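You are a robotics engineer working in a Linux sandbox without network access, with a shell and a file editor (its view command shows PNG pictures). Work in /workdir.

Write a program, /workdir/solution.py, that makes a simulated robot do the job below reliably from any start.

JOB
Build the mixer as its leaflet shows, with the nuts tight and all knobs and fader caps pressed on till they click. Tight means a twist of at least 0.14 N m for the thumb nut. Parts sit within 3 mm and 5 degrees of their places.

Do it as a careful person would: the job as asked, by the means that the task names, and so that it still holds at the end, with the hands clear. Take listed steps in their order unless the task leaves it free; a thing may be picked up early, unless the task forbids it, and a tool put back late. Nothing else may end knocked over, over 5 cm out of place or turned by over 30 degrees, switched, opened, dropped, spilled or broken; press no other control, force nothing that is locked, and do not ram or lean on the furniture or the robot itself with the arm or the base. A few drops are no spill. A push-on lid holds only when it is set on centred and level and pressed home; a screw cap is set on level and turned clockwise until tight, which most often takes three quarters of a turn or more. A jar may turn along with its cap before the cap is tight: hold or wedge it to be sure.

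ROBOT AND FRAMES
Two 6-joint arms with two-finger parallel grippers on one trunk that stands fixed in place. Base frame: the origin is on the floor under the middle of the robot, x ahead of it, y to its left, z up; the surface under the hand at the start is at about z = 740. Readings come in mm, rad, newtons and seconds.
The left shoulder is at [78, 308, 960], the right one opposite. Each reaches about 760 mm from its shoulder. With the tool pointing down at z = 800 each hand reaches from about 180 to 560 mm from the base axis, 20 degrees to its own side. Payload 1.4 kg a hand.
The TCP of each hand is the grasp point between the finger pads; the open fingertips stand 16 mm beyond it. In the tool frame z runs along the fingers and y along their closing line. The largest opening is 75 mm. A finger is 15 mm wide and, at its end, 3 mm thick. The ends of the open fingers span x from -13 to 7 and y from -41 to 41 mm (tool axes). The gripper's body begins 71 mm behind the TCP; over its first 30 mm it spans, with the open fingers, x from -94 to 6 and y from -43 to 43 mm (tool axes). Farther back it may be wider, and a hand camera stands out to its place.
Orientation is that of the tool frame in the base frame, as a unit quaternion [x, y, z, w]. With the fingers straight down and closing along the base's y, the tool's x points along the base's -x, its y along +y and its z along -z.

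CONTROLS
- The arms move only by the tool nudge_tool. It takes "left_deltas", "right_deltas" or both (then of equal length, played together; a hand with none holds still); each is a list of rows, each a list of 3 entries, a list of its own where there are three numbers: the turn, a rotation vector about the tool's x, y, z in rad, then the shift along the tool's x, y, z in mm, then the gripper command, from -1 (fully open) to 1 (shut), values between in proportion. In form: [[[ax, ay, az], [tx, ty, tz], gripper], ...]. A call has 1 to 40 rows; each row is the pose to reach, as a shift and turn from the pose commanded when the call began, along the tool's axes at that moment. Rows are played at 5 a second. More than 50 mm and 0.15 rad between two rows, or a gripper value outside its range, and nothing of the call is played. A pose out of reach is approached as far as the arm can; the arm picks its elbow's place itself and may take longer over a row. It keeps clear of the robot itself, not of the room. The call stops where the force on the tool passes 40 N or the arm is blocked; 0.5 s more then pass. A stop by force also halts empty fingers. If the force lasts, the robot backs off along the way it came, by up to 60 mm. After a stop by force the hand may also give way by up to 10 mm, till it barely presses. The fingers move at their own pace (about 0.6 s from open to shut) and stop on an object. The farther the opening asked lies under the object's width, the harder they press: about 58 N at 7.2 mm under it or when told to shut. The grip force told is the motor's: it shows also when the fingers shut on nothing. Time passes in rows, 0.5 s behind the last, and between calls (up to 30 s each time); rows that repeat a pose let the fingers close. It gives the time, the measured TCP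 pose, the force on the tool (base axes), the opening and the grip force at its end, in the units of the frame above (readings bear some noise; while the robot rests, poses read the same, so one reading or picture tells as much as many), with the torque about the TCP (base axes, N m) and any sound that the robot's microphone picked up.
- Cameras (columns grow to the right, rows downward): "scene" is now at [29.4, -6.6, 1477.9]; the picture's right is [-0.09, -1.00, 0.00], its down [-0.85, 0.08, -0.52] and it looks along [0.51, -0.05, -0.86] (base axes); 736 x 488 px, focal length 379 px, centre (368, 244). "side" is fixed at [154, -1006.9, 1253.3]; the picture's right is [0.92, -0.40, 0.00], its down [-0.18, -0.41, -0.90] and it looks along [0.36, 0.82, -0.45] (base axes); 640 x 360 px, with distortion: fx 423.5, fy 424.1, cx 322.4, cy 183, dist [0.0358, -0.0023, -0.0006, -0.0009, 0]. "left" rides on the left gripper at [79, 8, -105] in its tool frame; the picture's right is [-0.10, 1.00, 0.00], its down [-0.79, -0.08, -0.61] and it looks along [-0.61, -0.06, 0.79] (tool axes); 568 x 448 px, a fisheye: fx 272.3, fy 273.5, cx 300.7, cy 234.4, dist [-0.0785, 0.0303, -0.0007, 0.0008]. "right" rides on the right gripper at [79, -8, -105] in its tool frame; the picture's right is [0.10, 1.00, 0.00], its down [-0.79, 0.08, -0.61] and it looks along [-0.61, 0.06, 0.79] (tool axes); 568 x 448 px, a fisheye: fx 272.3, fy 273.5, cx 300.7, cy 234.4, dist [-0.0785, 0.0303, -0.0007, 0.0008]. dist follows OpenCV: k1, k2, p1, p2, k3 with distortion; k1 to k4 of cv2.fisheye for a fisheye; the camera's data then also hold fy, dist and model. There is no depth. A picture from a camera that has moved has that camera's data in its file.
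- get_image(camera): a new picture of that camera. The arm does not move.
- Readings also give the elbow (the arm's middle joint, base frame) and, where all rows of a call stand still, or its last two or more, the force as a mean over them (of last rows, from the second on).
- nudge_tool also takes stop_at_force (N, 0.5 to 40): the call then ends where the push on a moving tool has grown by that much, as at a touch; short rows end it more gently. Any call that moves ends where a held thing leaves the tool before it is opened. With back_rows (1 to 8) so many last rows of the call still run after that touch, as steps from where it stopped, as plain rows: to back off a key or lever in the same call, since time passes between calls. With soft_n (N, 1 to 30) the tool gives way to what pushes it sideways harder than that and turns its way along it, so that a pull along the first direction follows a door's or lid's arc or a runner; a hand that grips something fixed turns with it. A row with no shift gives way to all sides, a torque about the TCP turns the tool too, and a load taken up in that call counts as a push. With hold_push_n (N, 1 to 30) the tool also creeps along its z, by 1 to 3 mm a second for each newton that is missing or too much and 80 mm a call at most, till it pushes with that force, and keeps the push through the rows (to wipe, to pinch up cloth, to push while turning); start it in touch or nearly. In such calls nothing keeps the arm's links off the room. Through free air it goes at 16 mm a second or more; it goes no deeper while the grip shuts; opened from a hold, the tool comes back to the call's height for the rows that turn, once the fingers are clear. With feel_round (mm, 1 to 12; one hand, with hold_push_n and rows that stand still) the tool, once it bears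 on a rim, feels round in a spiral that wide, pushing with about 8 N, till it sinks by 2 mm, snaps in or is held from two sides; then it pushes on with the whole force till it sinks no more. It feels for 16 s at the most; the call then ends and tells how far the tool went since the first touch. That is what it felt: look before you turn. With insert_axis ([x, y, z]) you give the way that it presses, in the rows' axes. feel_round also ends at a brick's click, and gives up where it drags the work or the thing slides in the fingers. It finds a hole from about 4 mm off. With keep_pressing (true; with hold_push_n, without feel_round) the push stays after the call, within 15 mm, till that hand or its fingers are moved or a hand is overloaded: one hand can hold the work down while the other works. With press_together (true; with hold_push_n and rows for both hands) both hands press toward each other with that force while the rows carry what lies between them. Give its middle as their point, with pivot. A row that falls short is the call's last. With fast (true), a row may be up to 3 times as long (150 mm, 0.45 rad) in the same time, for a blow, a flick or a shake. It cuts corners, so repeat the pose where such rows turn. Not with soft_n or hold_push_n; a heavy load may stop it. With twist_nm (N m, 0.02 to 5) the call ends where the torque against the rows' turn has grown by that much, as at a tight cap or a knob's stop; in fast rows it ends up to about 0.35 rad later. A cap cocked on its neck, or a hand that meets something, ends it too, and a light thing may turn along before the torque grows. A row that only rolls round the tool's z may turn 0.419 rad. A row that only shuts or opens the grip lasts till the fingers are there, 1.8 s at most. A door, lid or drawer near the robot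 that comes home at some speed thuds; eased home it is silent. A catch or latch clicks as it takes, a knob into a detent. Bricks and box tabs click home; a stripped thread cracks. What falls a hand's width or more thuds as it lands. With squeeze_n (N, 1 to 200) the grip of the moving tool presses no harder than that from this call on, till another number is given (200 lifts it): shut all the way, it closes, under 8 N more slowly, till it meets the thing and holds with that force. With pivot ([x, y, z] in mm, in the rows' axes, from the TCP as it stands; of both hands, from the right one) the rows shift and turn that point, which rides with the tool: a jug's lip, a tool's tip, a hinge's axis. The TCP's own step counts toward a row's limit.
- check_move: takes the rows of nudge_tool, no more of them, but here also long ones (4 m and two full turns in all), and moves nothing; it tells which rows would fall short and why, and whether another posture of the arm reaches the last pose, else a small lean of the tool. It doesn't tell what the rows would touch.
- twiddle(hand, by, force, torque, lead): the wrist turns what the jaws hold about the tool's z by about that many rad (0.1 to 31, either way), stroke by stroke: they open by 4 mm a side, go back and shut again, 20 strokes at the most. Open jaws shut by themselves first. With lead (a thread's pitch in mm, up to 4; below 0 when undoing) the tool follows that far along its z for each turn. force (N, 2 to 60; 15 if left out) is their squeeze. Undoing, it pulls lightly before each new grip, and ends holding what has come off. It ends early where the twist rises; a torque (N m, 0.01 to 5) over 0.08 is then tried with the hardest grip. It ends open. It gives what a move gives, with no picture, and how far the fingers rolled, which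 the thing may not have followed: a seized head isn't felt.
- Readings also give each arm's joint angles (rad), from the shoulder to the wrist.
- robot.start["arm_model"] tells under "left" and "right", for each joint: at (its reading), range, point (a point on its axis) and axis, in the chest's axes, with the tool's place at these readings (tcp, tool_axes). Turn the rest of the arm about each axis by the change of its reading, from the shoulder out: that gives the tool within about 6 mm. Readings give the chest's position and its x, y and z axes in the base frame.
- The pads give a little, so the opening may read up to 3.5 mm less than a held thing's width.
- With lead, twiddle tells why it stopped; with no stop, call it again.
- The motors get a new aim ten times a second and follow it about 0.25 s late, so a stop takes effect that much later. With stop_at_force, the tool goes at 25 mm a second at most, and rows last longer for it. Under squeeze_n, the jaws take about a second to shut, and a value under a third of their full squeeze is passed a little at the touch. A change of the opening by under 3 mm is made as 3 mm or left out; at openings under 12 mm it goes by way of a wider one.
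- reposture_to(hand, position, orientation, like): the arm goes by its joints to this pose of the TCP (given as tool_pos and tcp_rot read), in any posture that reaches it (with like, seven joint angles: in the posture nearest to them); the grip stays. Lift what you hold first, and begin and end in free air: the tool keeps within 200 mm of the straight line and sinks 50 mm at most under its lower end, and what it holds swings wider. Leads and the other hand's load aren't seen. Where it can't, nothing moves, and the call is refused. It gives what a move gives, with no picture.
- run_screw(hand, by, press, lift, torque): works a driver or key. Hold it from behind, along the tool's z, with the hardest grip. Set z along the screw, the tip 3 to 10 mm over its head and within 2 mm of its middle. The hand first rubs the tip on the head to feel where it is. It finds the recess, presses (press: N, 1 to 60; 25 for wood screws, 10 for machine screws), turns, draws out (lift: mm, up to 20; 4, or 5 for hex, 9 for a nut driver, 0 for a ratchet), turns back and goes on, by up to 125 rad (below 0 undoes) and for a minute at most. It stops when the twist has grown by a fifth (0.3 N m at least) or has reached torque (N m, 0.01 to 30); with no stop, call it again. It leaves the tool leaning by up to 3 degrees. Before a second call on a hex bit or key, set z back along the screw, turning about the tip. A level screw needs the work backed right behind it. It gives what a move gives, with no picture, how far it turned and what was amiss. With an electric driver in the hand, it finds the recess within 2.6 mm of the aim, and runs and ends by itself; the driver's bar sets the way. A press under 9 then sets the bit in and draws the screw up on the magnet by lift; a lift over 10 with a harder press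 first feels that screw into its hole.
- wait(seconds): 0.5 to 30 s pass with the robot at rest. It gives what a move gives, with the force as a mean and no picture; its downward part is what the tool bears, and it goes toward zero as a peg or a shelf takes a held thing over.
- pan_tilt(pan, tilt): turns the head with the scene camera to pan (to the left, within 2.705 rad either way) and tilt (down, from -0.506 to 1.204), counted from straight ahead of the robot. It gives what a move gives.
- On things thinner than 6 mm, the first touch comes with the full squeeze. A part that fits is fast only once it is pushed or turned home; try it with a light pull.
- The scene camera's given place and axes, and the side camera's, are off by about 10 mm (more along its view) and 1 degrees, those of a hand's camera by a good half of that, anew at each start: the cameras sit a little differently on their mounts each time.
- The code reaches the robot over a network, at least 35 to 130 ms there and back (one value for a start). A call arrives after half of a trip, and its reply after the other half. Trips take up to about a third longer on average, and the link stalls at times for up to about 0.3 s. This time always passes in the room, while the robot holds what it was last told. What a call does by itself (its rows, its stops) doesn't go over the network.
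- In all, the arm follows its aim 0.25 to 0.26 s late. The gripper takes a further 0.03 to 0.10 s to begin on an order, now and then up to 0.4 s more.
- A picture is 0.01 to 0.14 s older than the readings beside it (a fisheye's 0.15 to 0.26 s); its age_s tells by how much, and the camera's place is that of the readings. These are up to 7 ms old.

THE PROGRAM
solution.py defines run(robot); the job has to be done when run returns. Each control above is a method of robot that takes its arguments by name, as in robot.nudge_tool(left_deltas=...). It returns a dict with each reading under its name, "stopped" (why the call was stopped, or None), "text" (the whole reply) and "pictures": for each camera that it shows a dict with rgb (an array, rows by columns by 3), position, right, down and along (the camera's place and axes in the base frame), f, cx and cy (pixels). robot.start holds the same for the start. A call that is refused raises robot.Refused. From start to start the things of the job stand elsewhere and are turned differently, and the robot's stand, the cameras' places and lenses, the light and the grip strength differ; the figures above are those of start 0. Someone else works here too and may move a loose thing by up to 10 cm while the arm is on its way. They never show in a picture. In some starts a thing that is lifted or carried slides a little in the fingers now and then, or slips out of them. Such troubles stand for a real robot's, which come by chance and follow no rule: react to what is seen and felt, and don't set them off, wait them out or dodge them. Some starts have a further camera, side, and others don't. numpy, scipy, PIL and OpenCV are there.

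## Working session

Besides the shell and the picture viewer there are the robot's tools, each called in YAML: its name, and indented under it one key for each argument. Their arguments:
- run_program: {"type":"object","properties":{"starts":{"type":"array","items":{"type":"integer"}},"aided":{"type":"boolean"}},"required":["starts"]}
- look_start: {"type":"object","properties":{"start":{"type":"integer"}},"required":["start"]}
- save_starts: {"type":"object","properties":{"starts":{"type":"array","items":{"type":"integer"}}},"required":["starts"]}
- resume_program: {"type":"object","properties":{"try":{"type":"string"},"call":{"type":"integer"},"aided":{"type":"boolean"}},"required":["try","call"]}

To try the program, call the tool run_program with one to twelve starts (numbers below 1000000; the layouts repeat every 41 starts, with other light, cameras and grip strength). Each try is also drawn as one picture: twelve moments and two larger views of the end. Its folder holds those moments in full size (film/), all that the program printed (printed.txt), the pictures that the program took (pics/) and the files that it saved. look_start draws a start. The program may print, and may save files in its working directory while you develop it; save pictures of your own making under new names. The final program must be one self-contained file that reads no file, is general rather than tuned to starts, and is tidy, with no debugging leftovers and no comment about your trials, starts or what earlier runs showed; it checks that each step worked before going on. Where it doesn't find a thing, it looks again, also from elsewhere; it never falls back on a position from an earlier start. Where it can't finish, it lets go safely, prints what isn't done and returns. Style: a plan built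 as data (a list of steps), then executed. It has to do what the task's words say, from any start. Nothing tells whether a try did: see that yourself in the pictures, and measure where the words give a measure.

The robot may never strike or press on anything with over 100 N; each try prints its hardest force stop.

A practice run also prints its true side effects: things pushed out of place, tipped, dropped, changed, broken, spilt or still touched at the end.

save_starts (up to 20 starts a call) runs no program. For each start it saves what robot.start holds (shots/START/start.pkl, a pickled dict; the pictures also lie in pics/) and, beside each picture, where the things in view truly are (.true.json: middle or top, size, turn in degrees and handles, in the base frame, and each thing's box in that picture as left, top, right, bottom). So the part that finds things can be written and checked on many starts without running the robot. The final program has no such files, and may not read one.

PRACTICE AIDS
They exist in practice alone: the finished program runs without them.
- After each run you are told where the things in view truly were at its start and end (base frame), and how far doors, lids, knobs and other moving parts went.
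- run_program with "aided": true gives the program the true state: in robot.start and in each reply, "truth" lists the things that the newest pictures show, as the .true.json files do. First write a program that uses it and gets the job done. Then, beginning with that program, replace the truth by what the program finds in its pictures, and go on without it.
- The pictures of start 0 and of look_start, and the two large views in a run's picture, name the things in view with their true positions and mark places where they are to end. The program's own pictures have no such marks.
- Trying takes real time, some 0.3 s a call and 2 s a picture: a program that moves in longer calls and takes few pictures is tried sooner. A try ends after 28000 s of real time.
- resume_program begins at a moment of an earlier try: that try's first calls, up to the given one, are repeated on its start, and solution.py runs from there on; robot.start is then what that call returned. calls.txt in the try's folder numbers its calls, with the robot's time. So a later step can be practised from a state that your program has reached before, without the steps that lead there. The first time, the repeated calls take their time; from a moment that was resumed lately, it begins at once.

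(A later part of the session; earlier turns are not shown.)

```bash
cd /workdir; cat src/i_parts.py; cat src/c_models.py; cat runs/064_start27/printed.txt; cat runs/064_start30/printed.txt
```

```text
# ---------------------------------------------------------------- nuts, knobs and caps

HANDOVER = shift(0, -68, PLATE_TOP)  # a free spot on the faceplate that both hands reach
# Where a part is tried on its pin, ahead and aside of where the camera puts the pin, likeliest first.
SEARCH = [(0, 0)] + sorted(((1.2 * (i + j % 2 / 2), 1.0 * j) for i in range(-3, 4) for j in range(-2, 3)),
                           key=lambda offset: np.hypot(offset[0], 1.4 * offset[1]))[:19]
NUT_FLATS = 17.35  # the most that the fingers read on a nut's flats
RUNNING_TWIST, FINAL_TWIST = 0.22, 0.3  # N m, at which a nut's strokes stop


class Assembly(Handling):
    """Puts the small parts on the closed mixer."""

    def fetch(self, seat):
        """Takes a part in a grip that suits its seat, by way of the hand-over spot if need be; gives the arm."""
        self.place_case()
        for _ in range(6):
            part, transfer = self.planner.fitting(seat)
            if np.isfinite(transfer.cost):
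                self.pick(part, transfer)
                return transfer.arm
            spot = self.bench.place("case") @ HANDOVER
            options = [(part, self.planner.transfer(part, spot)) for part in self.bench.likely_parts(seat.kind)]
            part, transfer = min(options, key=lambda option: option[1].cost)
            if np.isfinite(transfer.cost):
                self.pick(part, transfer)
                self.set_down(transfer.arm, spot)
            else:
                self.draw_in(max((part for part, _ in options), key=lambda part: part.weight))
        raise Trouble(f"the {seat.kind} part is out of reach")

    def touch(self, arm, goal, case):
        """Lowers a hand through a goal until its part bears lightly on something, and takes a look."""
        arm.drop_to(shift(z=4) @ goal)
        for depth in (7, 13):
            arm.move(shift(z=-depth) @ goal, step=2.1, rest=2)
            if gap_between(goal, arm.pose)[5] > 2.5 - depth:
                break
        return self.look_past_part(arm, case, 8)

    def look_past_part(self, arm, case, slide):
        """A view from a hand that holds a part, the case's pose in it, and the part's pose in the case's frame."""
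        view = View(arm)
        seen = view.camera @ locate(view.picture, self.bench.model("case") + GROUND, inv(view.camera) @ case,
                                    (0.005, 0.005, 0.01, 2, 2, 1.5), [view.fingers, *view.held], slide, 0, 0, 1).pose
        return view, seen, inv(seen) @ view.tool @ arm.load.pose

    def thread(self, arm, seat):
        """Slips the part in a hand over its pin; gives the case's pose.

        A first touch beside the hole tells how high the part sits in the fingers, which the camera alone cannot.
        """
        case, pin = self.hover(arm, "case", seat.top, 12, 2.0), seat.top[:3, 3]
        across, make_up = (seat.top @ inv(arm.load.pose))[:3, 1] * [1, 1, 0], np.zeros(3)
        for _ in range(4):
            beside = case @ shift(*4.5 * across + make_up) @ seat.top
            view, seen, part = self.touch(arm, beside @ inv(arm.load.pose), case)
            astray = (part[:3, 3] - pin) @ across - 4.5
            make_up -= 0.65 * astray * across
            if abs(astray) < 1.8:
                break
        if abs(astray) > 1.8 or abs(part[2, 3] - pin[2]) > 7:
            raise Trouble(f"the {seat.kind} part does not meet its pin")
        sight = part[:3, 3] + 8 * UP - (inv(seen) @ view.camera)[:3, 3]
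        self.refit(view, "case", seen, inv(view.tool) @ seen @ shift(*sight * (pin[2] - part[2, 3]) / sight[2]) @ part)
        goal, levels = seat.top @ inv(arm.load.pose), [0.0]
        for ahead, aside in SEARCH:
            wanted = ahead * np.cross(across, UP) + aside * across
            off = self.touch(arm, case @ shift(*wanted + make_up) @ goal, case)[2][:3, 3] - pin
            if off[2] < np.median(levels) - (1.15 if seat.kind == "nut" else 4):
                if norm(off[:2]) < 3.5 and (seat.kind != "nut" or off[2] > -4.5):
                    return case
                break
            levels.append(off[2])
            make_up += 0.7 * np.clip(wanted - off, -2, 2) * [1, 1, 0]
        raise Trouble(f"the {seat.kind} part does not go over its pin")

    def height_on_pin(self, view, case, seat):
        """How far over its seat a picture shows a part, or None. case: the case's pose in the camera's frame."""
        home = case @ seat.home
        others = [view.fingers, (self.bench.model("case", without=seat) + GROUND, case)]
        fits = [Fit(view.picture, PART_MODELS[seat.kind], home, (0.005, 0.005, 0.02, 0.5, 0.5, 8), others,
                    home @ shift(z=z), (4, 3, 2, 2), 2.0) for z in (0, 3, 6)]
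        fit = max(fits, key=lambda fit: fit.quality)
        shown = fit.quality > 0.45 and view.is_coloured_like(seat.kind, fit.pose)
        return (inv(home) @ fit.pose)[2, 3] if shown else None

    def leave_on_pin(self, arm, seat):
        """Lets go of a part that is on its pin, and looks whether it has stayed there."""
        self.let_go(arm, arm.opening + 13, 85)
        self.bench.fitted.append(seat)
        if self.height_on_pin(*self.look_at_case(arm), seat) is None:
            if all(self.height_on_pin(*self.look_at_case(other, anew=True), seat) is None for other in self.rig.arms):
                self.bench.fitted.remove(seat)
                raise Trouble(f"the {seat.kind} part has not stayed on its pin")

    def press(self, arm, goal, clicks):
        """Presses down beyond a goal, harder and harder, until the count of clicks has grown."""
        for depth in range(8, 52, 4):
            if self.rig.clicks > clicks or arm.force[2] > 33 or gap_between(goal, arm.pose)[5] < -7:
                break
            if arm.move(shift(z=-depth) @ goal, step=2.1, rest=2)["stopped"]:
                break
        return self.rig.clicks > clicks

    def fit_knob(self, seat):
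        """Puts a knob or a fader cap on its pin and presses it on until it clicks."""
        if seat not in self.bench.fitted:
            arm = self.fetch(seat)
            clicks = self.rig.clicks
            case = self.thread(arm, seat)
            seat.fast = self.press(arm, case @ seat.home @ inv(arm.load.pose), clicks)
            self.leave_on_pin(arm, seat)
        if not seat.fast:
            top = seat.home @ shift(z=max(solid.corners[:, 2].max() for solid in PART_MODELS[seat.kind]))
            arm, hold = self.planner.poke(top)
            self.park(self.rig.other(arm))
            goal = self.hover(arm, "case", top @ hold, 16, 1.0, 0) @ top @ hold
            seat.fast = self.press(arm, goal, self.rig.clicks)
            self.let_go(arm, 0)
        if not seat.fast:
            raise Trouble(f"the {seat.kind} part does not click")

    def seek_flats(self, arm):
        """Grips a nut anew until the fingers lie on flats of its knurl; held by corners, it rolls away at a touch."""
        load, relief = arm.load, self.bench.obstacles()
        for hand in arm.pose @ load.pose @ turned(np.array([15, -15, 30, -30, 8, -8]) * DEG) @ inv(load.pose):
            if arm.opening > NUT_FLATS and ease(hand, arm.side) > 0 and clearance(hand, 30, relief) > 0:
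                arm.load = None
                arm.grip(30)
                arm.settle(hand, 1.2, 1.5 * DEG, 3)
                self.close_on(arm, load)

    def play_on_stud(self, arm, case):
        """Tugs the nut in a hand to both sides, and gives how far it goes on the mixer."""
        arm.relax()
        start, places = arm.pose, []
        for side in SIGNS:
            arm.move(start @ shift(y=6.5 * side), step=3.4, rest=2)
            places.append(self.look_past_part(arm, case, 16)[2][:3, 3])
        arm.move(start @ shift(y=-1), step=4)
        return (places[1] - places[0]) @ (inv(case) @ start)[:3, 1]

    def fit_nut(self, seat):
        """Starts a thumb nut on its stud, runs it down and tightens it."""
        if seat not in self.bench.fitted:
            arm = self.fetch(seat)
            self.seek_flats(arm)
            case = self.thread(arm, seat)
            home = case @ seat.home
            poses = home @ shift(z=-2) @ turned(np.arange(0, -2.5, -0.13)) @ inv(home) @ arm.pose
            relief = self.bench.obstacles()
            relief[norm(GRID - home[:2, 3], axis=-1) < 16] = PLATE_TOP
            free = (ease(poses, arm.side) > 0) & (clearance(poses, arm.opening + 13, relief) > 0)
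            arm.move(*shift(z=-4) @ poses[:max(np.logical_and.accumulate(free).sum(), 1)], twist_nm=0.3)
            if self.play_on_stud(arm, case) > 2.5:
                raise Trouble("the nut has not caught on its stud")
            self.leave_on_pin(arm, seat)
        self.screw_down(seat)

    def turn_nut(self, arm, arc, first, torque):
        """One stroke along an arc of tool poses, from pose `first` on; gives its angle if the twist stopped it."""
        reached = int(np.argmin([norm(gap_between(arm.pose, T)[:3]) for T in arc]))
        back = arc[np.linspace(reached, first, abs(reached - first) + 1).round().astype(int)]
        self.rig.play({arm: [arm.aim] * 2 + [arm.aim_for(T) for T in (*back, arc[first])]}, 32)
        arm.settle(arc[first], 2, 3 * DEG, 3, known=True)
        arm.grip(0)
        if not 14 < arm.opening < 22:
            raise Trouble("the fingers missed the nut")
        start = arm.pose
        reply = self.rig.play({arm: [arm.aim_for(T) for T in (*arc[first:], arc[-1])]}, twist_nm=torque)
        return norm(gap_between(start, arm.pose)[:3]) if "torque grew" in (reply["stopped"] or "") else None

    def screw_down(self, seat):
        """Turns a nut stroke by stroke until the twist rises, and looks whether it is down.

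        A hand that meets something is stopped, too; a tight nut stops it at once, wherever the stroke begins.
        """
        arm, hold, angle = self.planner.stroke(seat)
        holds = seat.home @ shift(z=1.5) @ turned(np.linspace(0, -angle, int(angle / 0.135) + 2)) @ hold
        self.park(self.rig.other(arm))
        case = self.hover(arm, "case", holds[0], 22, 1.5, 32)
        arm.lower(case @ holds[0])
        checks, stops = [(0, RUNNING_TWIST), (0, FINAL_TWIST), (len(holds) // 3, FINAL_TWIST)], 0
        for _ in range(int(20 * np.pi / angle) + len(checks)):
            turn = self.turn_nut(arm, case @ holds, *checks[stops])
            stops = 0 if turn is None else stops + 1 if turn < 42 * DEG else 1
            if stops == len(checks):
                break
        self.let_go(arm, 32, 85)
        height = self.height_on_pin(*self.look_at_case(arm), seat)
        seat.fast = stops == len(checks) and height is not None and height < 2.5
        if not seat.fast:
            raise Trouble("the nut is not tight")

    def inspect(self):
        """Looks the finished mixer over with both hands and takes them out of the way."""
        unseen = list(self.bench.fitted)
        for arm in self.rig.arms:
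            view, case = self.look_at_case(arm, anew=True)
            heights = {seat: self.height_on_pin(view, case, seat) for seat in unseen}
            unseen = [seat for seat, height in heights.items() if height is None or height > 3.5]
            self.park(arm)
        if unseen:
            raise Trouble("not seen in place: " + ", ".join(seat.kind for seat in unseen))

    def free_hands(self):
        """Puts down whatever the hands hold and parks them."""
        for arm in self.rig.arms:
            if arm.load:
                self.put_back(arm)
            elif arm.pose[2, 3] < TABLE + CRUISE - 15:
                self.let_go(arm, max(arm.width, min(arm.opening + 13, FULL_OPENING)))
        for arm in self.rig.arms:
            self.park(arm)

    def give_up(self):
        """Frees the hands; what cannot be put back is lowered until it touches, and left there."""
        try:
            self.free_hands()
        except self.rig.setbacks:
            for arm in self.rig.arms:
                if arm.load:
                    arm.load = None
                    arm.move(shift(z=TABLE + 10 - arm.pose[2, 3]) @ arm.pose, step=4, stop_at_force=15)
                arm.grip(min(arm.opening + 13, FULL_OPENING))
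                arm.move(backed(arm.pose, 40), step=10)

    def put_back(self, arm):
        bench, load = self.bench, arm.load
        arm.relax()
        if load.kind == "card":
            self.rest_card(arm, self.planner.rest_for_card(arm))
        elif load.kind == "plate":
            now, place = levelled(arm.pose @ load.pose), bench.place("plate")
            height = OVER_CASE if now[2, 3] > TABLE + 8 else 0.0
            now[2, 3] = TABLE
            paths = [glide(now, place, turn) for turn in turns_between(now, place)]
            path = max(paths, key=lambda path: min(ease(path @ inv(load.pose), arm.side).min(), 0))
            self.carry_plate(arm, path, height)
            self.leave_plate(arm, place)
        else:
            arm.rise(95)
            self.set_down(arm, self.planner.spot_for(arm))
# ---------------------------------------------------------------- the kit and the fingers
# The mixer's frame has x towards the MAIN side, y towards the GAIN row and z up from its foot.

COLUMNS = (-69, -23, 23, 69)  # CH1, CH2, CH3, MAIN
GAIN_ROW, TONE_ROW, MAIN_ROW, FADER_ROW = 52, 14, -36, -38
STUDS = [(x, y) for x in (-111, 111) for y in (-76, 76)]
RACK_SLOTS = (-66, -22, 22, 66)
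RACK_FLOOR, CASE_FLOOR, PLATE_FOOT, PLATE_TOP, STUD_TOP, SHAFT_TOP, LEVER_TOP = 6.0, 8.0, 50.0, 52.0, 60.5, 68.0, 63.0
HANDLE_X, HANDLE_Z = 111.0, 31.0
CARD_LYING = 6.0  # the height of a card's board when it lies flat
SIGNS = (-1, 1)
CREAM = (225, 215, 190)
GROUND = [box((-900, 900), (-900, 900), (-20, 0), (112, 130, 145), tracked=False)]
PLATE_GROUND = [box((-900, 900), (-900, 900), (-20, 0), CREAM, tracked=False)]


def shaft_rows(main):
    return GAIN_ROW, MAIN_ROW if main else TONE_ROW


def card_marks(main):
    """Points on a card, by the colour that shows there."""
    return {"red" if main else "green": [(0, y, z) for y in range(-66, 67, 12) for z in (10, 16, 22)],
            "yellow": [(0, y, 3) for y in range(-24, 25, 8)],
            "teal": [(0, y + 3 * a, 33 + 3 * b) for y in shaft_rows(main) for a in SIGNS for b in SIGNS]}


def card_model(main, x=0.0, z=0.0):
    board = ((200, 75, 65), (125, 38, 25)) if main else ((70, 125, 75), (40, 58, 25))
    solids = [box(around(x, 1.26), (-72, 72), (z, z + 35.7), *board)]
    solids += [box(around(x, 2.4), (s * 72, s * 80), (z, z + 37.7), (62, 60, 60), (38, 35, 35)) for s in SIGNS]
    for y in shaft_rows(main):
        solids += [box(around(x, 5.85), around(y, 6.9), (z + 26.6, z + 39.5), (55, 90, 95), (40, 58, 52)),
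                   cylinder(x, y, 2.5, (z + 39.5, z + 60), (170, 165, 160), (125, 115, 105), sides=10)]
    if not main:
        solids += [box(around(x, 4.7), around(FADER_ROW, 31.9), (z + 28.6, z + 39.7), ANY),
                   box(around(x, 1.2), around(FADER_ROW, 4), (z + 39.7, z + 55), ANY)]
    return solids


def stray_model(main):
    """A card that is in no slot shows its gold contacts, too."""
    return card_model(main) + [box(around(0, 1.3), (-28, 28), (0, 6), (190, 175, 80), (190, 175, 80))]


def rack_model():
    solids = [box((-88.2, 88.2), (-83.1, 83.1), (0, RACK_FLOOR), (155, 115, 75))]
    for a, b in zip((-89.5, *RACK_SLOTS), (*RACK_SLOTS, 89.5)):
        solids += [box((a + 1.6, b - 1.6), around(s * 64, 4.9), (RACK_FLOOR, 26), (190, 140, 90), (110, 70, 35))
                   for s in SIGNS]
    return solids


def case_model():
    wall, red = ((80, 80, 82), (48, 48, 50)), (175, 50, 40)
    solids = [box((-122, 122), (-86, 86), (2, CASE_FLOOR), (35, 105, 55))]
    for s in SIGNS:
        solids += [box((-126.7, 126.7), (s * 85.9, s * 89.5), (2, PLATE_FOOT), *wall),
                   box((s * 122, s * 126.7), (-86, 86), (2, PLATE_FOOT), *wall),
                   box((s * 126.7, s * 137.1), (-90.7, 90.7), (2, 48.4), (125, 85, 60))]
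        for x in COLUMNS:
            socket, guide = (red, red) if x == COLUMNS[-1] else ((40, 40, 40), (200, 195, 175))
            solids.append(box(around(x + s * 4.7, 1.75), (-29.6, 29.6), (CASE_FLOOR, 12.8), socket))
            solids += [box(around(x + s * 6.2, 1.6), around(end * 78.9, 7.2), (CASE_FLOOR, 42.3), guide)
                       for end in SIGNS]
    for x, y in STUDS:
        solids += [cylinder(x, y, 5.5, (CASE_FLOOR, PLATE_FOOT), (170, 170, 170), ANY, sides=6, tracked=False),
                   cylinder(x, y, 1.9, (PLATE_FOOT, STUD_TOP), ANY, sides=8)]
    return solids


def plate_model(z=0.0, hole=(85, 100, 110)):
    face = (z + 2, z + 2.02)
    solids = [box((-125, 125), (-90, 90), (z, face[0]), CREAM, CREAM)]
    for x in COLUMNS:
        main = x == COLUMNS[-1]
        solids += [cylinder(x, y, 4.35, face, hole, flat=True) for y in shaft_rows(main)]
        if not main:
            solids.append(box(around(x, 2.7), around(FADER_ROW, 28), face, hole, flat=True))
    solids += [cylinder(x, y, 3.4, face, hole, flat=True) for x, y in STUDS]
    for k, lamp in enumerate([(170, 60, 50), (200, 160, 60)] + [(75, 130, 70)] * 4):
        solids += [box(around(x, 3.1), around(23.1 - 5.83 * k, 1.6), face, lamp, flat=True) for x in (64, 74)]
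    for x in (-HANDLE_X, HANDLE_X):
        solids += [cylinder(x, y, 5, (face[0], z + 30), ANY, sides=6, tracked=False) for y in (-32, 32)]
        solids.append(box(around(x, 4), (-36, 36), around(z + HANDLE_Z, 4), ANY, tracked=False))
    return solids


def round_model(profile, colour, vivid=True):
    """A turned part from its (radius, height) steps."""
    return [cylinder(0, 0, *zip(a, b), colour, colour, sides=20, vivid=vivid) for a, b in zip(profile, profile[1:])]


KNOB = ((8.5, 0), (8.5, 15.6), (7.1, 18))
PART_MODELS = {
    "nut": [cylinder(0, 0, 6.5, (0, 4.4), ANY), cylinder(0, 0, 9.6, (4.4, 13), ANY, sides=20),
            cylinder(0, 0, 3.1, (13, 13.02), ANY, flat=True)],
    "red": round_model(KNOB, (140, 30, 28)),
    "blue": round_model(KNOB, (35, 65, 140)),
    "yellow": round_model(KNOB, (160, 125, 20)),
    "black": round_model(((14, 0), (14, 15.6), (12.6, 18)), (30, 30, 32), vivid=False),
    "cap": [box((-6.6, 6.6), (-11.9, 11.9), (0, 12.4), (215, 205, 195), (85, 85, 85)),
            box((-6.4, 6.4), (-0.6, 0.6), (12.4, 12.42), (60, 55, 50), flat=True)],
}


class Seat:
    """The place of a nut, knob or cap on the mixer, and the pin (stud, shaft or lever) that takes it."""

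    def __init__(self, kind, x, y):
        self.kind, self.home = kind, shift(x, y, PLATE_TOP if kind == "nut" else PLATE_TOP + 2)
        self.top = shift(x, y, {"nut": STUD_TOP, "cap": LEVER_TOP}.get(kind, SHAFT_TOP))
        self.fast = False


def closed_model():
    """What shows of the mixer once the faceplate is on."""
    solids = [box((-126.7, 126.7), (-89.5, 89.5), (2, PLATE_FOOT), (48, 48, 50), (48, 48, 50), tracked=False)]
    solids += [box((s * 126.7, s * 137.1), (-90.7, 90.7), (2, 48.4), (125, 85, 60)) for s in SIGNS]
    solids += [cylinder(x, y, 1.9, (PLATE_TOP, STUD_TOP), ANY, sides=8) for x, y in STUDS]
    for x in COLUMNS:
        main = x == COLUMNS[-1]
        solids += [cylinder(x, y, 2.5, (PLATE_TOP, SHAFT_TOP), (170, 165, 160), (125, 115, 105), sides=10)
                   for y in shaft_rows(main)]
        if not main:
            solids.append(box(around(x, 1.2), around(FADER_ROW, 4), (PLATE_TOP, LEVER_TOP), ANY))
    return solids + plate_model(PLATE_FOOT, (70, 65, 55))


# A finger's sections from tip to root, in the tool's frame: z, x from, x to, y from, y to.
FINGER = ((16, -4.7, 7.2, 0, 2.6), (-8.9, -24.8, 6.5, 0.3, 7.4), (-48, -65.8, 7.2, 4.2, 22.9), (-70, -89, 7, 4, 24))
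# The outermost points of the gripper's body and of its camera.
HAND_CORNERS = np.array([(x, s * y, z, 1) for x, y, z in ((-97, 46, -68), (9, 46, -68), (112, 24, -119))
                         for s in SIGNS])


def finger_model(opening):
    solids = []
    for s in SIGNS:
        rings = [[(x, s * (opening / 2 + y), z) for x, y in ((x0, y0), (x1, y0), (x1, y1), (0.3 * x0 + 0.7 * x1, y1))]
                 for z, x0, x1, y0, y1 in FINGER]
        solids += [Solid(rings[k + 1], rings[k], (30, 30, 32), (30, 30, 32), tracked=k < 2) for k in range(3)]
    return solids


card of channel 1: the card slipped out of the left hand
card of channel 1: the card slipped out of the left hand
card of channel 1: the fingers missed the card
thumb nut 1: the nut part does not go over its pin
red gain knob 3: the fingers missed the red
red gain knob 3: the red part is not where it was
red gain knob 3: the red part is not where it was
red gain knob 3: the red part is not where it was
red gain knob 3: the red part is not where it was
red gain knob 3: the red part is not where it was
red gain knob 3: the red part does not go over its pin
Not done: red gain knob 3, blue tone knob 1, blue tone knob 2, blue tone knob 3, black main knob, yellow knob, fader cap 1, fader cap 2, fader cap 3, last look
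card of channel 1: the card slipped out of the left hand
card of channel 3: the card slipped out of the left hand
card of channel 3: there is no room for the case
card of channel 3: there is no room for the case
card of channel 3: there is no room for the case
card of channel 3: there is no room for the case
card of channel 3: there is no room for the case
card of channel 3: there is no room for the case
Not done: card of channel 3, main card, faceplate, thumb nut 1, thumb nut 2, thumb nut 3, thumb nut 4, red gain knob 1, red gain knob 2, red gain knob 3, blue tone knob 1, blue tone knob 2, blue tone knob 3, black main knob, yellow knob, fader cap 1, fader cap 2, fader cap 3, last look
```

```bash
cd /workdir; ls runs/064_start27 | head; wc -l runs/064_start27/calls.txt; head -5 runs/064_start27/calls.txt; ls runs/064_start27/pics | wc -l; ls runs/064_start27/pics | head -8; cat hx.py; cat t73.py; cat full.py
```

```text
calls.txt
film
film.png
pics
printed.txt
solution.py
1351 runs/064_start27/calls.txt
1 2.7 s nudge_tool
2 5.7 s nudge_tool
3 5.8 s get_image
4 5.9 s get_image
5 8.0 s nudge_tool
712
000_left.json
000_left.png
000_right.json
000_right.png
000_scene.json
000_scene.png
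000_side.json
000_side.png
import json,pickle,time,numpy as np
import mixer as M
from mixer import *
np.set_printoptions(precision=2,suppress=True,linewidth=170)
class Log:
    def __init__(s,robot): s.r=robot; s.start=robot.start; s.Refused=robot.Refused; s.f=open('log.jsonl','w'); s.n=0; s.t=0; s.w('start',{},robot.start); s.last=robot.start
    def w(s,n,k,r):
        d={a:b for a,b in r.items() if a not in('pictures','text')}; d['extra']=extra(r)
        s.f.write(json.dumps({'n':s.n,'call':n,'args':{a:(len(b) if a.endswith('deltas') else b) for a,b in k.items()},'r':d},default=lambda o:o.tolist())+'\n'); s.f.flush()
    def __getattr__(s,n):
        def f(**k):
            r=getattr(s.r,n)(**k); s.n+=1; s.w(n,k,r); s.last=r; s.t=r.get('time',s.t); return r
        return f
def extra(r): return [l[:400] for l in r['text'].split('\n') if l and not l.startswith(('left_','right_','time','chest','head','left joints','right joints','stops so far','stopped in row'))]
def find(r,n): return [t for t in r['truth'] if t['name']==n]
def say(a,t='',goal=None):
    r=a.rig.robot.last; g=gap_between(a.aim,a.reading) if goal is None else gap_between(goal,a.pose)
    print(t,a.name[0],'#%d'%a.rig.robot.n,'p',a.pose[:3,3].round(1),'e',g[3:].round(1),(g[:3]/DEG).round(1),'F',a.force,'op',a.opening,(r.get('stopped') or '')[8:90],*extra(r))
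MODELS={'rack':rack_model()+[b for x in RACK_SLOTS for b in card_model(x==22,x,6)]+GROUND,'case':case_model()+GROUND,'plate':plate_model()+GROUND}
def init(rig,st):
    for n,k,off in(('main card','rack',-22),('mixer case','case',0),('faceplate','plate',0)):
        t=find(st,n)[0]; rig.calibration.put(k,on_table(*t['centre'][:2],t['yaw']*DEG)@shift(off))
    for a in rig.arms: a.find_fingers(Picture(st['pictures'][a.name]))
def see(a,k,slide=40,model=None,others=(),pic=None):
    pic=pic or a.picture(); cal=a.rig.calibration; g=inv(a.camera)@cal.place(k)
    f=locate(pic,model or MODELS[k],g,LOOSE,[a.fingers(),*others],slide); X=inv(a.tool_in_camera)@f.pose
    ok=f.quality>.6 and cal.learn(k,a.reading,a.side,X); W=a.pose@X; d=gap_between(cal.place(k),W)
    print(' see',k,'#%d'%a.rig.robot.n,'q%.2f'%f.quality,len(f.outline),ok,'mis%.0f'%getattr(cal,'misfit',0),'jump',(f.pose@inv(g)@a.tool_in_camera-a.tool_in_camera)[:3,3].round(1),'res',d[3:].round(1),(d[:3]/DEG).round(1))
    return W
def dump(rig,name,**k):
    st=dict(cal=rig.calibration,arms=[{a:b for a,b in vars(x).items() if a!='rig'} for x in rig.arms],k=k); pickle.dump(st,open(f'st_{name}.pkl','wb')); print('DUMP',name,rig.robot.n)
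def restore(robot,path):
    st=pickle.load(open(path,'rb')); rig=Rig.__new__(Rig); rig.robot=robot; rig.calibration=st['cal']; rig.arms=[]
    for d in st['arms']: a=Arm.__new__(Arm); vars(a).update(d); a.rig=rig; rig.arms.append(a)
    rig.left,rig.right=rig.arms; return rig,st['k']
def tip(place,yaw,tilt): return hand_pose(place,yaw*DEG,tilt*DEG)@shift(-1,0,-16)
def held(a,model,guess,t='',pic=None,slide=20):
    pic=pic or a.picture(); f=locate(pic,model,a.tool_in_camera@guess,(.1,.1,.1,10,10,10),[a.fingers()],slide); X=inv(a.tool_in_camera)@f.pose; d=untwist(inv(guess)@X)
    print(' held',t,'#%d'%a.rig.robot.n,'q%.2f'%f.quality,len(f.outline),d[3:].round(1),(d[:3]/DEG).round(1),'world lean',(rotation_vector(inv(levelled(a.pose@X))@a.pose@X)/DEG).round(1)); return X,pic
MODELS['closed']=closed_model()+GROUND
def part_on_table(a,kind,p,yaw=0,slide=30):
    pic=a.picture(); C=a.camera; g=inv(C)@on_table(p[0],p[1],yaw)
    f=locate(pic,PART_MODELS[kind]+GROUND,g,(1e-3,1e-3,.5 if kind=='cap' else 1e-3,30,30,.7),[a.fingers()],slide,roll=0,zoom=0)
    W=C@f.pose; r=W[:3,3]-C[:3,3]; w=C[:3,3]+r*(740-C[2,3])/r[2]
    f=Fit(pic,PART_MODELS[kind]+GROUND,inv(C)@on_table(w[0],w[1],yaw_of(W)),(1e-3,1e-3,.5 if kind=='cap' else 1e-3,30,30,.7),[a.fingers()],spacing=2,reaches=(4,2.5,2)); W=C@f.pose
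    print(' part',kind,'#%d'%a.rig.robot.n,'q%.2f'%f.quality,len(f.outline),W[:3,3].round(1),'moved',(W[:2,3]-p[:2]).round(1),'yaw %.1f'%(yaw_of(W)/DEG)); return levelled(W)
def part_held(a,kind,X,pic=None,sp=(.02,.02,.02,3,3,1)):
    pic=pic or a.picture(); f=Fit(pic,PART_MODELS[kind],a.tool_in_camera@X,sp,[a.fingers()],spacing=2,reaches=(6,4,2.5,2)); Y=inv(a.tool_in_camera)@f.pose; d=untwist(inv(X)@Y)
    print(' held',kind,'#%d'%a.rig.robot.n,'q%.2f'%f.quality,len(f.outline),d[3:].round(1),(d[:3]/DEG).round(1)); return Y,pic
def truly(robot,n,near):
    ts=find(robot.last,n); t=min(ts,key=lambda t:norm(np.subtract(t['centre'][:2],near[:2]))) if ts else None; print(' truth',t and {k:v for k,v in t.items() if k not in('name','size','box')})
import functools,traceback
def trace(robot,cls,names,fmt=None):
    for n in names:
        def wrap_(f,n=n):
            @functools.wraps(f)
            def g(self,*a,**k):
                n0=robot.n
                try: r=f(self,*a,**k)
                except Exception as e: print(f'[{n0}-{robot.n}] {n} RAISED {e!r}'); raise
                print(f'[{n0}-{robot.n}]',n,*[short(x) for x in a],'->',short(r) if r is not None else ''); return r
            return g
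        setattr(cls,n,wrap_(getattr(cls,n)))
def short(x):
    if isinstance(x,Arm): return x.name[0].upper()+'(op%.1f)'%x.opening
    if isinstance(x,Part): return '%s(%.0f,%.0f)'%(x.kind,*x.place)
    if isinstance(x,Transfer): return 'T(%s,%.0f,w%d,tilt%.0f)'%(x.arm.name[0],x.cost,x.width,np.arccos(-x.take[2,2])/DEG)
    if isinstance(x,Load): return x.kind
    if isinstance(x,Seat): return '%s@%d,%d'%(x.kind,*x.home[:2,3])
    if isinstance(x,View): return 'v'+x.arm.name[0]
    if isinstance(x,np.ndarray) and x.shape==(4,4): return '(%.1f,%.1f,%.1f;%.1f)'%(*x[:3,3],yaw_of(x)/DEG)
    if isinstance(x,np.ndarray) and x.ndim==3: return 'path%d>%s'%(len(x),short(x[-1]))
    if isinstance(x,float): return '%.2f'%x
    if isinstance(x,(tuple,list)): return '['+' '.join(short(y) for y in x)+']'
    return str(x)[:60]
def verbose(robot):
    old=Bench.learn
    def learn(self,view,thing,fit):
        before=self.place(thing); ok=old(self,view,thing,fit); W=view.camera@fit.pose; d=gap_between(self.place(thing),W); j=gap_between(before,self.place(thing))
        if self.table is not None or not ok: print('    see',thing,view.arm.name[0],'#%d'%robot.n,'q%.2f'%fit.quality,len(fit.outline),'' if ok else 'REJECTED','jump',j[3:5].round(1),'res',d[3:].round(1),(d[:3]/DEG).round(1))
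        return ok
    Bench.learn=learn
    oc=Rig.call
    def call(self,control,**k):
        r=oc(self,control,**k); e=[x for x in extra(r) if not x.startswith('The grip now')]
        e=[x for x in e if not x.startswith('hardest press')]
        if r.get('stopped') or e: print('    #%d'%robot.n,(r.get('stopped') or '')[:150],*e)
        return r
    Rig.call=call
def keep(w,name):
    pickle.dump(dict(bench={k:v for k,v in vars(w.bench).items() if k!='rig'},arms=[{a:b for a,b in vars(x).items() if a!='rig'} for x in w.rig.arms]),open(f'st_{name}.pkl','wb'))
def revive(cls,robot,path):
    st=pickle.load(open(path,'rb')); w=cls.__new__(cls); rig=w.rig=Rig.__new__(Rig); rig.robot=robot; rig.clicks=0; rig.favourite_roll=0; rig.setbacks=(Trouble,ValueError,getattr(robot,'Refused',Trouble)); rig.calibration=st['bench']['calibration']; rig.arms=[]
    for d in st['arms']: a=Arm.__new__(Arm); vars(a).update(d); a.rig=rig; rig.arms.append(a)
    rig.left,rig.right=rig.arms; w.bench=Bench(rig); vars(w.bench).update(st['bench']); w.planner=Planner(w.bench)
    for a in rig.arms:
        if not hasattr(a,'table_side'): a.table_side=(GRID[w.bench.table][:,1]*a.side).max()
    return w
import contextlib,sys
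@contextlib.contextmanager
def quiet(tail=3):
    with open('out.txt','w',buffering=1) as f, contextlib.redirect_stdout(f):
        try: yield
        except Exception: traceback.print_exc(file=sys.stdout)
    print(''.join(l[:200].rstrip()+'\n' for l in open('out.txt').readlines()[-tail:]))
def record(robot):
    old=View.__init__; f=open('views.pkl','wb'); cnt=[0]
    def init(self,arm):
        old(self,arm); pickle.dump(dict(n=robot.n,name=arm.name,position=robot.last['pictures'][arm.name]['position'],tool=self.tool,tic=arm.tool_in_camera,opening=arm.opening,tint=arm.table_tint,load=arm.load and (arm.load.kind,arm.load.pose),things={k:arm.rig.calibration.place(k) for k in Calibration.THINGS},truth=robot.last.get('truth')),f); f.flush()
    View.__init__=init

def margins(robot):
    old=Fit.__init__; f=open('q.txt','w',buffering=1); names={'check_card','refit','height_on_pin','take_plate','watch','check_plate','find_part','find_fingers','touch','rest_card','fit_stray'}
    def init(self,*a,**k):
        old(self,*a,**k); fr=sys._getframe(1)
        while fr and fr.f_code.co_name not in names: fr=fr.f_back
        if fr:
            L=fr.f_locals; kind=L.get('kind') or getattr(L.get('seat'),'kind',None) or getattr(L.get('load'),'kind','')
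            print(robot.n,fr.f_code.co_name,kind or '-','%.2f'%self.quality,id(L.get('seat'))%9973,file=f)
    Fit.__init__=init
def harness(robot):
    robot=Log(robot); verbose(robot); record(robot); margins(robot)
    trace(robot,Handling,'rest_card hover pick set_down draw_in drag_case slide_in check_card take_plate lay_plate leave_plate check_plate'.split())
    trace(robot,Assembly,'thread press height_on_pin screw_down free_hands put_back seek_flats play_on_stud'.split())
    oh=Assembly.touch; ot=Assembly.thread; cur=[None]
    def thread(self,arm,seat): cur[0]=seat; return ot(self,arm,seat)
    def touch(self,arm,goal,case):
        r=oh(self,arm,goal,case); off=r[2][:3,3]-cur[0].top[:3,3]; ac=(inv(case)@goal)[:3,1]; print('    held (%.1f,%.1f,%.1f)'%(off@np.cross(ac,UP),off@ac,off[2])); return r
    Assembly.touch=touch; Assembly.thread=thread
    os_=Bench.survey; ol=Planner.stray_leg; osi=Bench.sight
    def desc(T): return '%s ypr%s'%(apply(T,(0,0,30)).round(1),Rotation.from_matrix(T[:3,:3]).as_euler('ZXY',degrees=True).round(1))
    def leg(self,end):
        arm,h,rest=ol(self,end); T=self.bench.stray@h
        print('LEG #%d'%robot.n,desc(self.bench.stray),arm.name,'y%.0f'%apply(h,(1.2,0,12.5))[1],'dir',h[:3,2].round(2),'tilt%.0f'%(np.arccos(-T[2,2])/DEG),'->',rest is not None and desc(rest)); return arm,h,rest
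    def sight(self,view,thing):
        r=osi(self,view,thing)
        if thing=='card': print('    see card #%d'%robot.n,desc(r))
        return r
    Planner.stray_leg=leg; Bench.sight=sight; ocl=Handling.close_on
    def close_on(self,arm,load):
        ocl(self,arm,load)
        if load.kind=='card': print('    grip #%d'%robot.n,arm.opening)
    Handling.close_on=close_on
    def survey(self):
        try: os_(self)
        finally: keep(type('W',(),dict(bench=self,rig=self.rig)),'s%d'%robot.n)
        print('SURVEY #%d'%robot.n,*[k+short(self.place(k)) for k in self.things()],*[short(p) for p in self.parts])
    Bench.survey=survey
    oc=M.carry_out; cnt=[0]
    def carry_out(work,title,*a):
        print('STEP',title,'#%d t%.0f'%(robot.n,robot.t)); keep(work,str(robot.n)); return oc(work,title,*a)
    M.carry_out=carry_out
    return robot
def go_on(robot,path,title,count=99):
    w=revive(Assembly,robot,path)
    for x in w.rig.arms: x.read(robot.start)
    plan=make_plan(); k=[p[0] for p in plan].index(title)
    for step in plan[k:k+count]:
        if not M.carry_out(w,*step): print('GAVE UP',step[0]); w.free_hands(); break
    else: print('built')
def dropper(robot,columns,stop=False,later=()):
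    """Practice only: opens the fingers once per listed column, just after the card is lifted."""
    old=Handling.slide_in; todo=set(columns); rng=np.random.default_rng(int(abs(robot.start['left_tool_pos'][0])*10))
    def slide_in(self,arm,seat):
        col=int(np.argmin(abs(np.array(COLUMNS)-seat[0,3])))
        if col in todo:
            todo.discard(col)
            if col in later:
                way=arm.way_to(arm.raised(self.bench.place('case')@seat@inv(arm.load.pose)),step=15); arm.follow(way[:rng.integers(2,len(way)+1)])
            arm.move(shift(*rng.normal(0,2,2))@arm.pose); arm.load=None; arm.grip(arm.opening+7); print('DROPPED',col,'#%d'%robot.n,arm.pose[:3,3].round())
            if stop:
                self.free_hands(); self.bench.survey(); keep(self,'drop'); print('KEPT #%d'%robot.n); raise KeyboardInterrupt
            raise Trouble('the card was dropped on purpose')
        return old(self,arm,seat)
    Handling.slide_in=slide_in
def plate_dropper(robot,fracs):
    """Practice only: opens the fingers part way along the faceplate's last path."""
    old=Handling.carry_plate; todo=list(fracs)
    def carry_plate(self,arm,path,height):
        if todo and height==OVER_CASE and norm(gap_between(path[-1],self.bench.place('case'))[3:])<20:
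            fr=todo.pop(0); old(self,arm,path[:int(len(path)*fr)],height); arm.load=None; arm.grip(arm.opening+9); arm.move(arm.pose,rest=4)
            print('DROPPED #%d'%robot.n,fr,[(t['centre'],t['yaw'],t.get('tilt')) for t in find(robot.last,'faceplate')]); raise Trouble('the plate was dropped on purpose')
        return old(self,arm,path,height)
    Handling.carry_plate=carry_plate
from dv import *
import sys
run=sys.argv[1]; ns=list(map(int,sys.argv[2:]))
A=allrecords(run); ims=[]
for n in ns:
    r=min(A,key=lambda r:abs(r['n']-n)); v=rview(run,r); print(r['n'],r['id'],r['tool'][:3,3],r['opening'])
    ims.append(draw(v.picture,[],k=1.2))
save(np.hstack(ims))
import sys; sys.path.insert(0,'/workdir')
from hx import *
def run(robot):
  with quiet(1):
    M.run(harness(robot))
```

```bash
cd /workdir; cat src/d_rig.py
```

```text
# ---------------------------------------------------------------- the robot

LOOSE = (0.2, 0.2, 0.2, 50, 50, 50)
FULL_OPENING = 75.0
CRUISE = 130.0  # the height over the table at which the TCP clears everything of the kit
STRAIGHTEST_ELBOW = 0.52  # told to go straighter, the elbow may snap through
TRIM_LIMIT = np.array([0.1, 0.1, 0.1, 15, 15, 15])
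BACKDROP = ([box((-5e3, 5e3), (-5e3, 5e3), (900, 910), (120, 125, 130), (120, 125, 130), tracked=False)], np.eye(4))


class Calibration:
    """A Kalman filter for the errors of both arms' readings and the places of the large things."""

    ARM_SPREAD = np.array([0.03, 0.03, 0.04, 0.06, 0.04, 0.05, 0.002, 0.006, 0.012, 0.012, 0.004, 0.008])
    NOISE = np.diag([0.004, 0.004, 0.003, 1.2, 1.2, 1.0]) ** 2
    THINGS = ("case", "rack", "plate")

    def __init__(self):
        self.state = np.zeros(2 * len(self.ARM_SPREAD) + 3 * len(self.THINGS))
        self.covariance = np.diag(np.r_[self.ARM_SPREAD, self.ARM_SPREAD, np.ones(3 * len(self.THINGS))] ** 2)
        for side in SIGNS:  # the fingertips are only some millimetres from where they are read
            self.update(self.effects(hand_pose((420, 200 * side, 850), 0, 0), side)[3:], np.zeros(3), 25 * np.eye(3))

    def update(self, H, surprise, noise):
        S = H @ self.covariance @ H.T + noise
        if surprise @ np.linalg.solve(S, surprise) > 60:
            return False
        gain = self.covariance @ H.T @ inv(S)
        self.state += gain @ surprise
        self.covariance -= gain @ S @ gain.T
        return True

    def slot(self, thing):
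        first = 2 * len(self.ARM_SPREAD) + 3 * self.THINGS.index(thing)
        return slice(first, first + 3)

    def place(self, thing):
        return on_table(*self.state[self.slot(thing)])

    def put(self, thing, T, spread=30.0):
        slot = self.slot(thing)
        self.state[slot] = *T[:2, 3], yaw_of(T)
        self.covariance[slot], self.covariance[:, slot] = 0, 0
        self.covariance[slot, slot] = np.diag([spread, spread, spread / 200]) ** 2

    def loosen(self, thing, spread):
        slot = self.slot(thing)
        self.covariance[slot, slot] += np.diag([spread, spread, spread / 150]) ** 2

    def effects(self, reading, side):
        """How joint offsets, sag under the arm's weight and a leaning base would move the tool."""
        q = backward(reading, side)
        J = forward(q, side)[1]
        lever = -(J[5] + np.cross(J[:3].T, reading[:3, :3] @ [-35, 0, -100])[:, 2]) / 100
        lever[1:3] += np.array([5.8 * np.sin(q[1]), 0]) + 1.8 * np.sin(q[1] + q[2] - FOREARM_BEND)
        arm = reading[:3, 3] - ARM_BASE * [1, side, 1]
        H, first = np.zeros((6, len(self.state))), len(self.ARM_SPREAD) * (side < 0)
        H[:, first:first + len(self.ARM_SPREAD)] = np.c_[J, (J * lever)[:, 1:5],
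                                                         np.vstack([np.eye(3), np.cross(np.eye(3), arm).T])[:, :2]]
        return H

    def true_pose(self, reading, side):
        return moved(reading, self.effects(reading, side) @ self.state)

    def reading_for(self, T, side):
        reading = T
        for _ in range(4):
            reading = moved(T, -self.effects(reading, side) @ self.state)
        return reading

    def learn(self, thing, reading, side, thing_in_tool, height=0.0):
        """Takes in one sighting; says whether it agreed with what is known."""
        place, slot = self.place(thing) @ shift(z=height), self.slot(thing)
        seen = place @ inv(thing_in_tool)
        surprise = gap_between(self.true_pose(reading, side), seen)
        H = self.effects(reading, side)
        H[3:5, slot][:, :2] = -np.eye(2)
        H[:, slot.stop - 1] = -np.r_[UP, np.cross(UP, seen[:3, 3] - place[:3, 3])]
        return self.update(H, surprise, self.NOISE)


class Load:
    """What a hand holds: its model, its pose in the tool's frame and the range of its width in the fingers."""

    def __init__(self, kind, solids, hold, least, most):
        self.kind, self.solids, self.pose, self.least, self.most = kind, solids, inv(hold), least, most


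class Arm:
    """One arm with its gripper and camera. Its goals are true poses; `aim` is what it was last told."""

    def __init__(self, rig, name, side):
        self.rig, self.name, self.side = rig, name, side
        self.read(rig.robot.start)
        self.aim, self.width = self.reading, self.opening
        self.trim, self.table_tint, self.load = np.zeros(6), None, None
        self.table_side = np.inf  # how far out the table ends on this arm's side; a wall may stand there
        self.tool_in_camera = inv(Picture(rig.robot.start["pictures"][name]).pose) @ self.reading

    def read(self, reply):
        turn, place = reply[self.name + "_tcp_rot"], reply[self.name + "_tool_pos"]
        self.reading = pose(Rotation.from_quat(turn).as_matrix(), place)
        self.opening = reply[self.name + "_opening"]
        self.force = np.array(reply[self.name + "_wrist_force"])

    @property
    def pose(self):
        return self.rig.calibration.true_pose(self.reading, self.side)

    @property
    def camera(self):
        return self.pose @ inv(self.tool_in_camera)

    def aim_for(self, goal):
        aim = moved(self.rig.calibration.reading_for(goal, self.side), self.trim)
        inward = ARM_BASE[:2] * [1, self.side] - aim[:2, 3]
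        for _ in range(60):
            if backward(aim, self.side)[2] > STRAIGHTEST_ELBOW:
                break
            aim = shift(*inward / norm(inward)) @ aim
        return aim

    def move(self, *goals, **options):
        return self.rig.move({self: goals}, **options)

    def settle(self, goal, within=0.8, turn=0.5 * DEG, tries=5, known=False):
        """Goes to a goal and takes out what friction and sag leave over. known: it was told to go there."""
        for k in range(tries):
            if (k or not known) and "blocked" in (self.move(goal)["stopped"] or ""):
                raise Trouble(f"the {self.name} arm is blocked")
            miss = gap_between(self.pose, goal)
            if norm(miss[3:]) < within and norm(miss[:3]) < turn:
                break
            if k < tries - 1:
                self.trim = np.clip(self.trim + 0.8 * miss, -TRIM_LIMIT, TRIM_LIMIT)

    def drop_to(self, goal):
        """Comes down to a goal from above, again and again until friction leaves the hand right there."""
        for _ in range(5):
            self.move(shift(z=8) @ goal, goal, step=4.1)
            miss = gap_between(self.pose, goal)
            self.trim = np.clip(self.trim + 0.8 * miss, -TRIM_LIMIT, TRIM_LIMIT)
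            if norm(miss[3:5]) < 0.6 and abs(miss[5]) < 1.5:
                break

    def room_aside(self, poses):
        """How far the hand and the wrist's motor stay within the table's side, for one tool pose or many."""
        points = self.side * (HAND_CORNERS @ np.swapaxes(poses, -1, -2))[..., 1]
        wrist = poses[..., :2, 3] - poses[..., :2, :3] @ TCP_FROM_WRIST - ARM_BASE[:2] * [1, self.side]
        motor = ARM_BASE[1] + 35 + self.side * wrist[..., 1] * (1 + 70 / norm(wrist, axis=-1))
        return self.table_side - np.maximum(points.max(-1), motor)

    def off_the_wall(self, T):
        return shift(y=self.side * min(self.room_aside(T) - 15, 0)) @ T

    def within_reach(self, T):
        """The pose T, drawn back towards the shoulder if the arm cannot take it with ease."""
        T = self.off_the_wall(T)
        inward = ARM_BASE[:2] * [1, self.side] - T[:2, 3]
        for back in range(0, 160, 2):
            nearer = shift(*(inward * back / norm(inward))) @ T
            if ease(nearer, self.side) > 0:
                return nearer
        raise Trouble(f"the {self.name} arm does not reach")

    def raised(self, T, height=CRUISE):
        return self.within_reach(shift(z=max(0, TABLE + height - T[2, 3])) @ T)

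    def way_to(self, goal, height=CRUISE, step=35):
        """Up, across by even turns of the joints, and down."""
        start = self.pose if self.pose[2, 3] > TABLE + height else self.raised(self.pose, height)
        end = self.raised(goal, height)
        a, b = backward(start, self.side), backward(end, self.side)
        count = int(max(norm(gap_between(start, end)[3:]) / step, abs(b - a).max() / 0.12)) + 1
        return [self.off_the_wall(forward(a + (b - a) * k / count, self.side)[0]) for k in range(count + 1)] + [goal]

    def follow(self, way, width=None, **options):
        if self.move(*way, width=width, **options)["stopped"]:
            raise Trouble(f"the {self.name} arm was stopped on its way")

    def travel(self, goal, width=None):
        self.follow(self.way_to(goal), width)

    def lower(self, goal):
        """Goes the last bit of the way gently, and gives up if the hand meets something."""
        self.move(goal, step=6, stop_at_force=20)
        if norm(gap_between(self.pose, goal)[3:]) > 4.5:
            self.move(goal, step=3, stop_at_force=12)
            if norm(gap_between(self.pose, goal)[3:]) > 4.5:
                raise Trouble(f"the {self.name} hand met something")
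        self.settle(goal, 1.2, 1 * DEG, 2, known=True)

    def relax(self):
        """Takes the push off whatever the hand touches; the arm springs back by about 0.3 mm a newton."""
        for _ in range(3):
            self.move(shift(z=0.5 + 0.3 * max(self.force[2], 0)) @ self.pose, step=4, rest=2)
            if self.force[2] < 6:
                break

    def rise(self, height=CRUISE):
        clear = self.within_reach(backed(self.pose, 24))
        self.move(clear, self.raised(clear, height), step=20)

    def grip(self, width, squeeze=200):
        return self.rig.play({self: [self.aim] * (7 if squeeze < 200 else 3)}, width, squeeze_n=squeeze)

    def picture(self):
        return self.rig.picture(self.name)

    def fingers(self):
        return finger_model(self.opening), self.tool_in_camera

    def carried(self):
        return [(self.load.solids, self.tool_in_camera @ self.load.pose)] if self.load else []

    def find_fingers(self, picture):
        """Learns from the fingers' outline how the camera really sits on the gripper."""
        fit = locate(picture, finger_model(self.opening), self.tool_in_camera, (0.008, 0.008, 0.008, 5, 5, 5),
                     [BACKDROP], slide=35, roll=0, zoom=0.12)
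        if fit.quality > 0.7:
            self.tool_in_camera = fit.pose


class Rig:
    """The robot's controls, with both arms' readings kept up to date."""

    def __init__(self, robot):
        self.robot, self.calibration, self.clicks = robot, Calibration(), 0
        self.favourite_roll, self.setbacks = 0.0, (Trouble, ValueError, robot.Refused)
        self.left, self.right = self.arms = Arm(self, "left", 1), Arm(self, "right", -1)

    def other(self, arm):
        return self.left if arm is self.right else self.right

    def call(self, control, **arguments):
        reply = getattr(self.robot, control)(**arguments)
        for arm in self.arms:
            arm.read(reply)
        self.clicks += any(sound in str(reply.get("heard")) for sound in ("snap", "click"))
        return reply

    def check_loads(self, reply):
        for arm in self.arms:
            if arm.load and (arm.opening < arm.load.least or "left the tool" in (reply["stopped"] or "")):
                lost, arm.load = arm.load, None
                raise Trouble(f"the {lost.kind} slipped out of the {arm.name} hand")

    def picture(self, camera):
        return Picture(self.robot.get_image(camera=camera)["pictures"][camera])

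    def move(self, routes, width=None, step=40.0, turn=0.14, rest=1, **options):
        """Takes each arm through its goals on straight lines, together; the grip changes on the way."""
        aims = {arm: [arm.aim] + [arm.aim_for(goal) for goal in goals] for arm, goals in routes.items()}
        paths = {arm: [] for arm in routes}
        for leg in range(min(map(len, routes.values()))):
            gaps = {arm: gap_between(*aims[arm][leg:leg + 2]) for arm in routes}
            count = int(max(max(norm(gap[:3]) / turn, norm(gap[3:]) / step) for gap in gaps.values())) + 1
            for arm, gap in gaps.items():
                paths[arm] += [moved(aims[arm][leg], gap * (k + 1) / count) for k in range(count)]
        return self.play({arm: path + [aims[arm][-1]] * rest for arm, path in paths.items()}, width, **options)

    def drag(self, routes):
        """Follows routes against friction, a stretch at a time; says whether the hands were stopped.

        A hand that sinks under its route is raised, or it would dig in. At the end the hands make up what they trail.
        """
        lags = {arm: np.zeros(3) for arm in routes}
        for last in range(0, min(map(len, routes.values())) + 3, 4):
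            stretches = {arm: np.array(goals[max(last - 3, 0):last + 1]) for arm, goals in routes.items()}
            raised = {arm: shift(z=lags[arm][2]) @ goals for arm, goals in stretches.items()}
            if self.move(raised, step=14, rest=2)["stopped"]:
                return True
            for arm, goals in stretches.items():
                lags[arm] = np.clip(gap_between(arm.pose, goals[-1])[3:] + lags[arm] * UP, (-35, -35, 0), (35, 35, 22))
        ends = {arm: [shift(*lags[arm]) @ goals[-1]] for arm, goals in routes.items()}
        return max(norm(lag[:2]) for lag in lags.values()) > 5 and bool(self.move(ends, step=10, rest=3)["stopped"])

    def play(self, paths, width=None, **options):
        for first in range(0, max(map(len, paths.values())), 40):
            rows = {}
            for arm, path in paths.items():
                widths = np.broadcast_to(arm.width if width is None else width, len(path))[first:first + 40]
                steps, arm.width = [untwist(inv(arm.aim) @ aim) for aim in path[first:first + 40]], widths[-1]
                grips = np.clip(1 - 2 * widths / FULL_OPENING, -1, 1).tolist()
                rows[arm.name + "_deltas"] = [[s[:3].tolist(), s[3:].tolist(), grip] for s, grip in zip(steps, grips)]
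            reply = self.call("nudge_tool", **rows, **options)
            if "out of reach" in reply["text"]:
                reply["stopped"] = reply["stopped"] or "out of reach"
            for arm, path in paths.items():
                arm.aim = arm.reading if reply["stopped"] else path[first:first + 40][-1]
            self.check_loads(reply)
            if reply["stopped"]:
                break
        return reply
```

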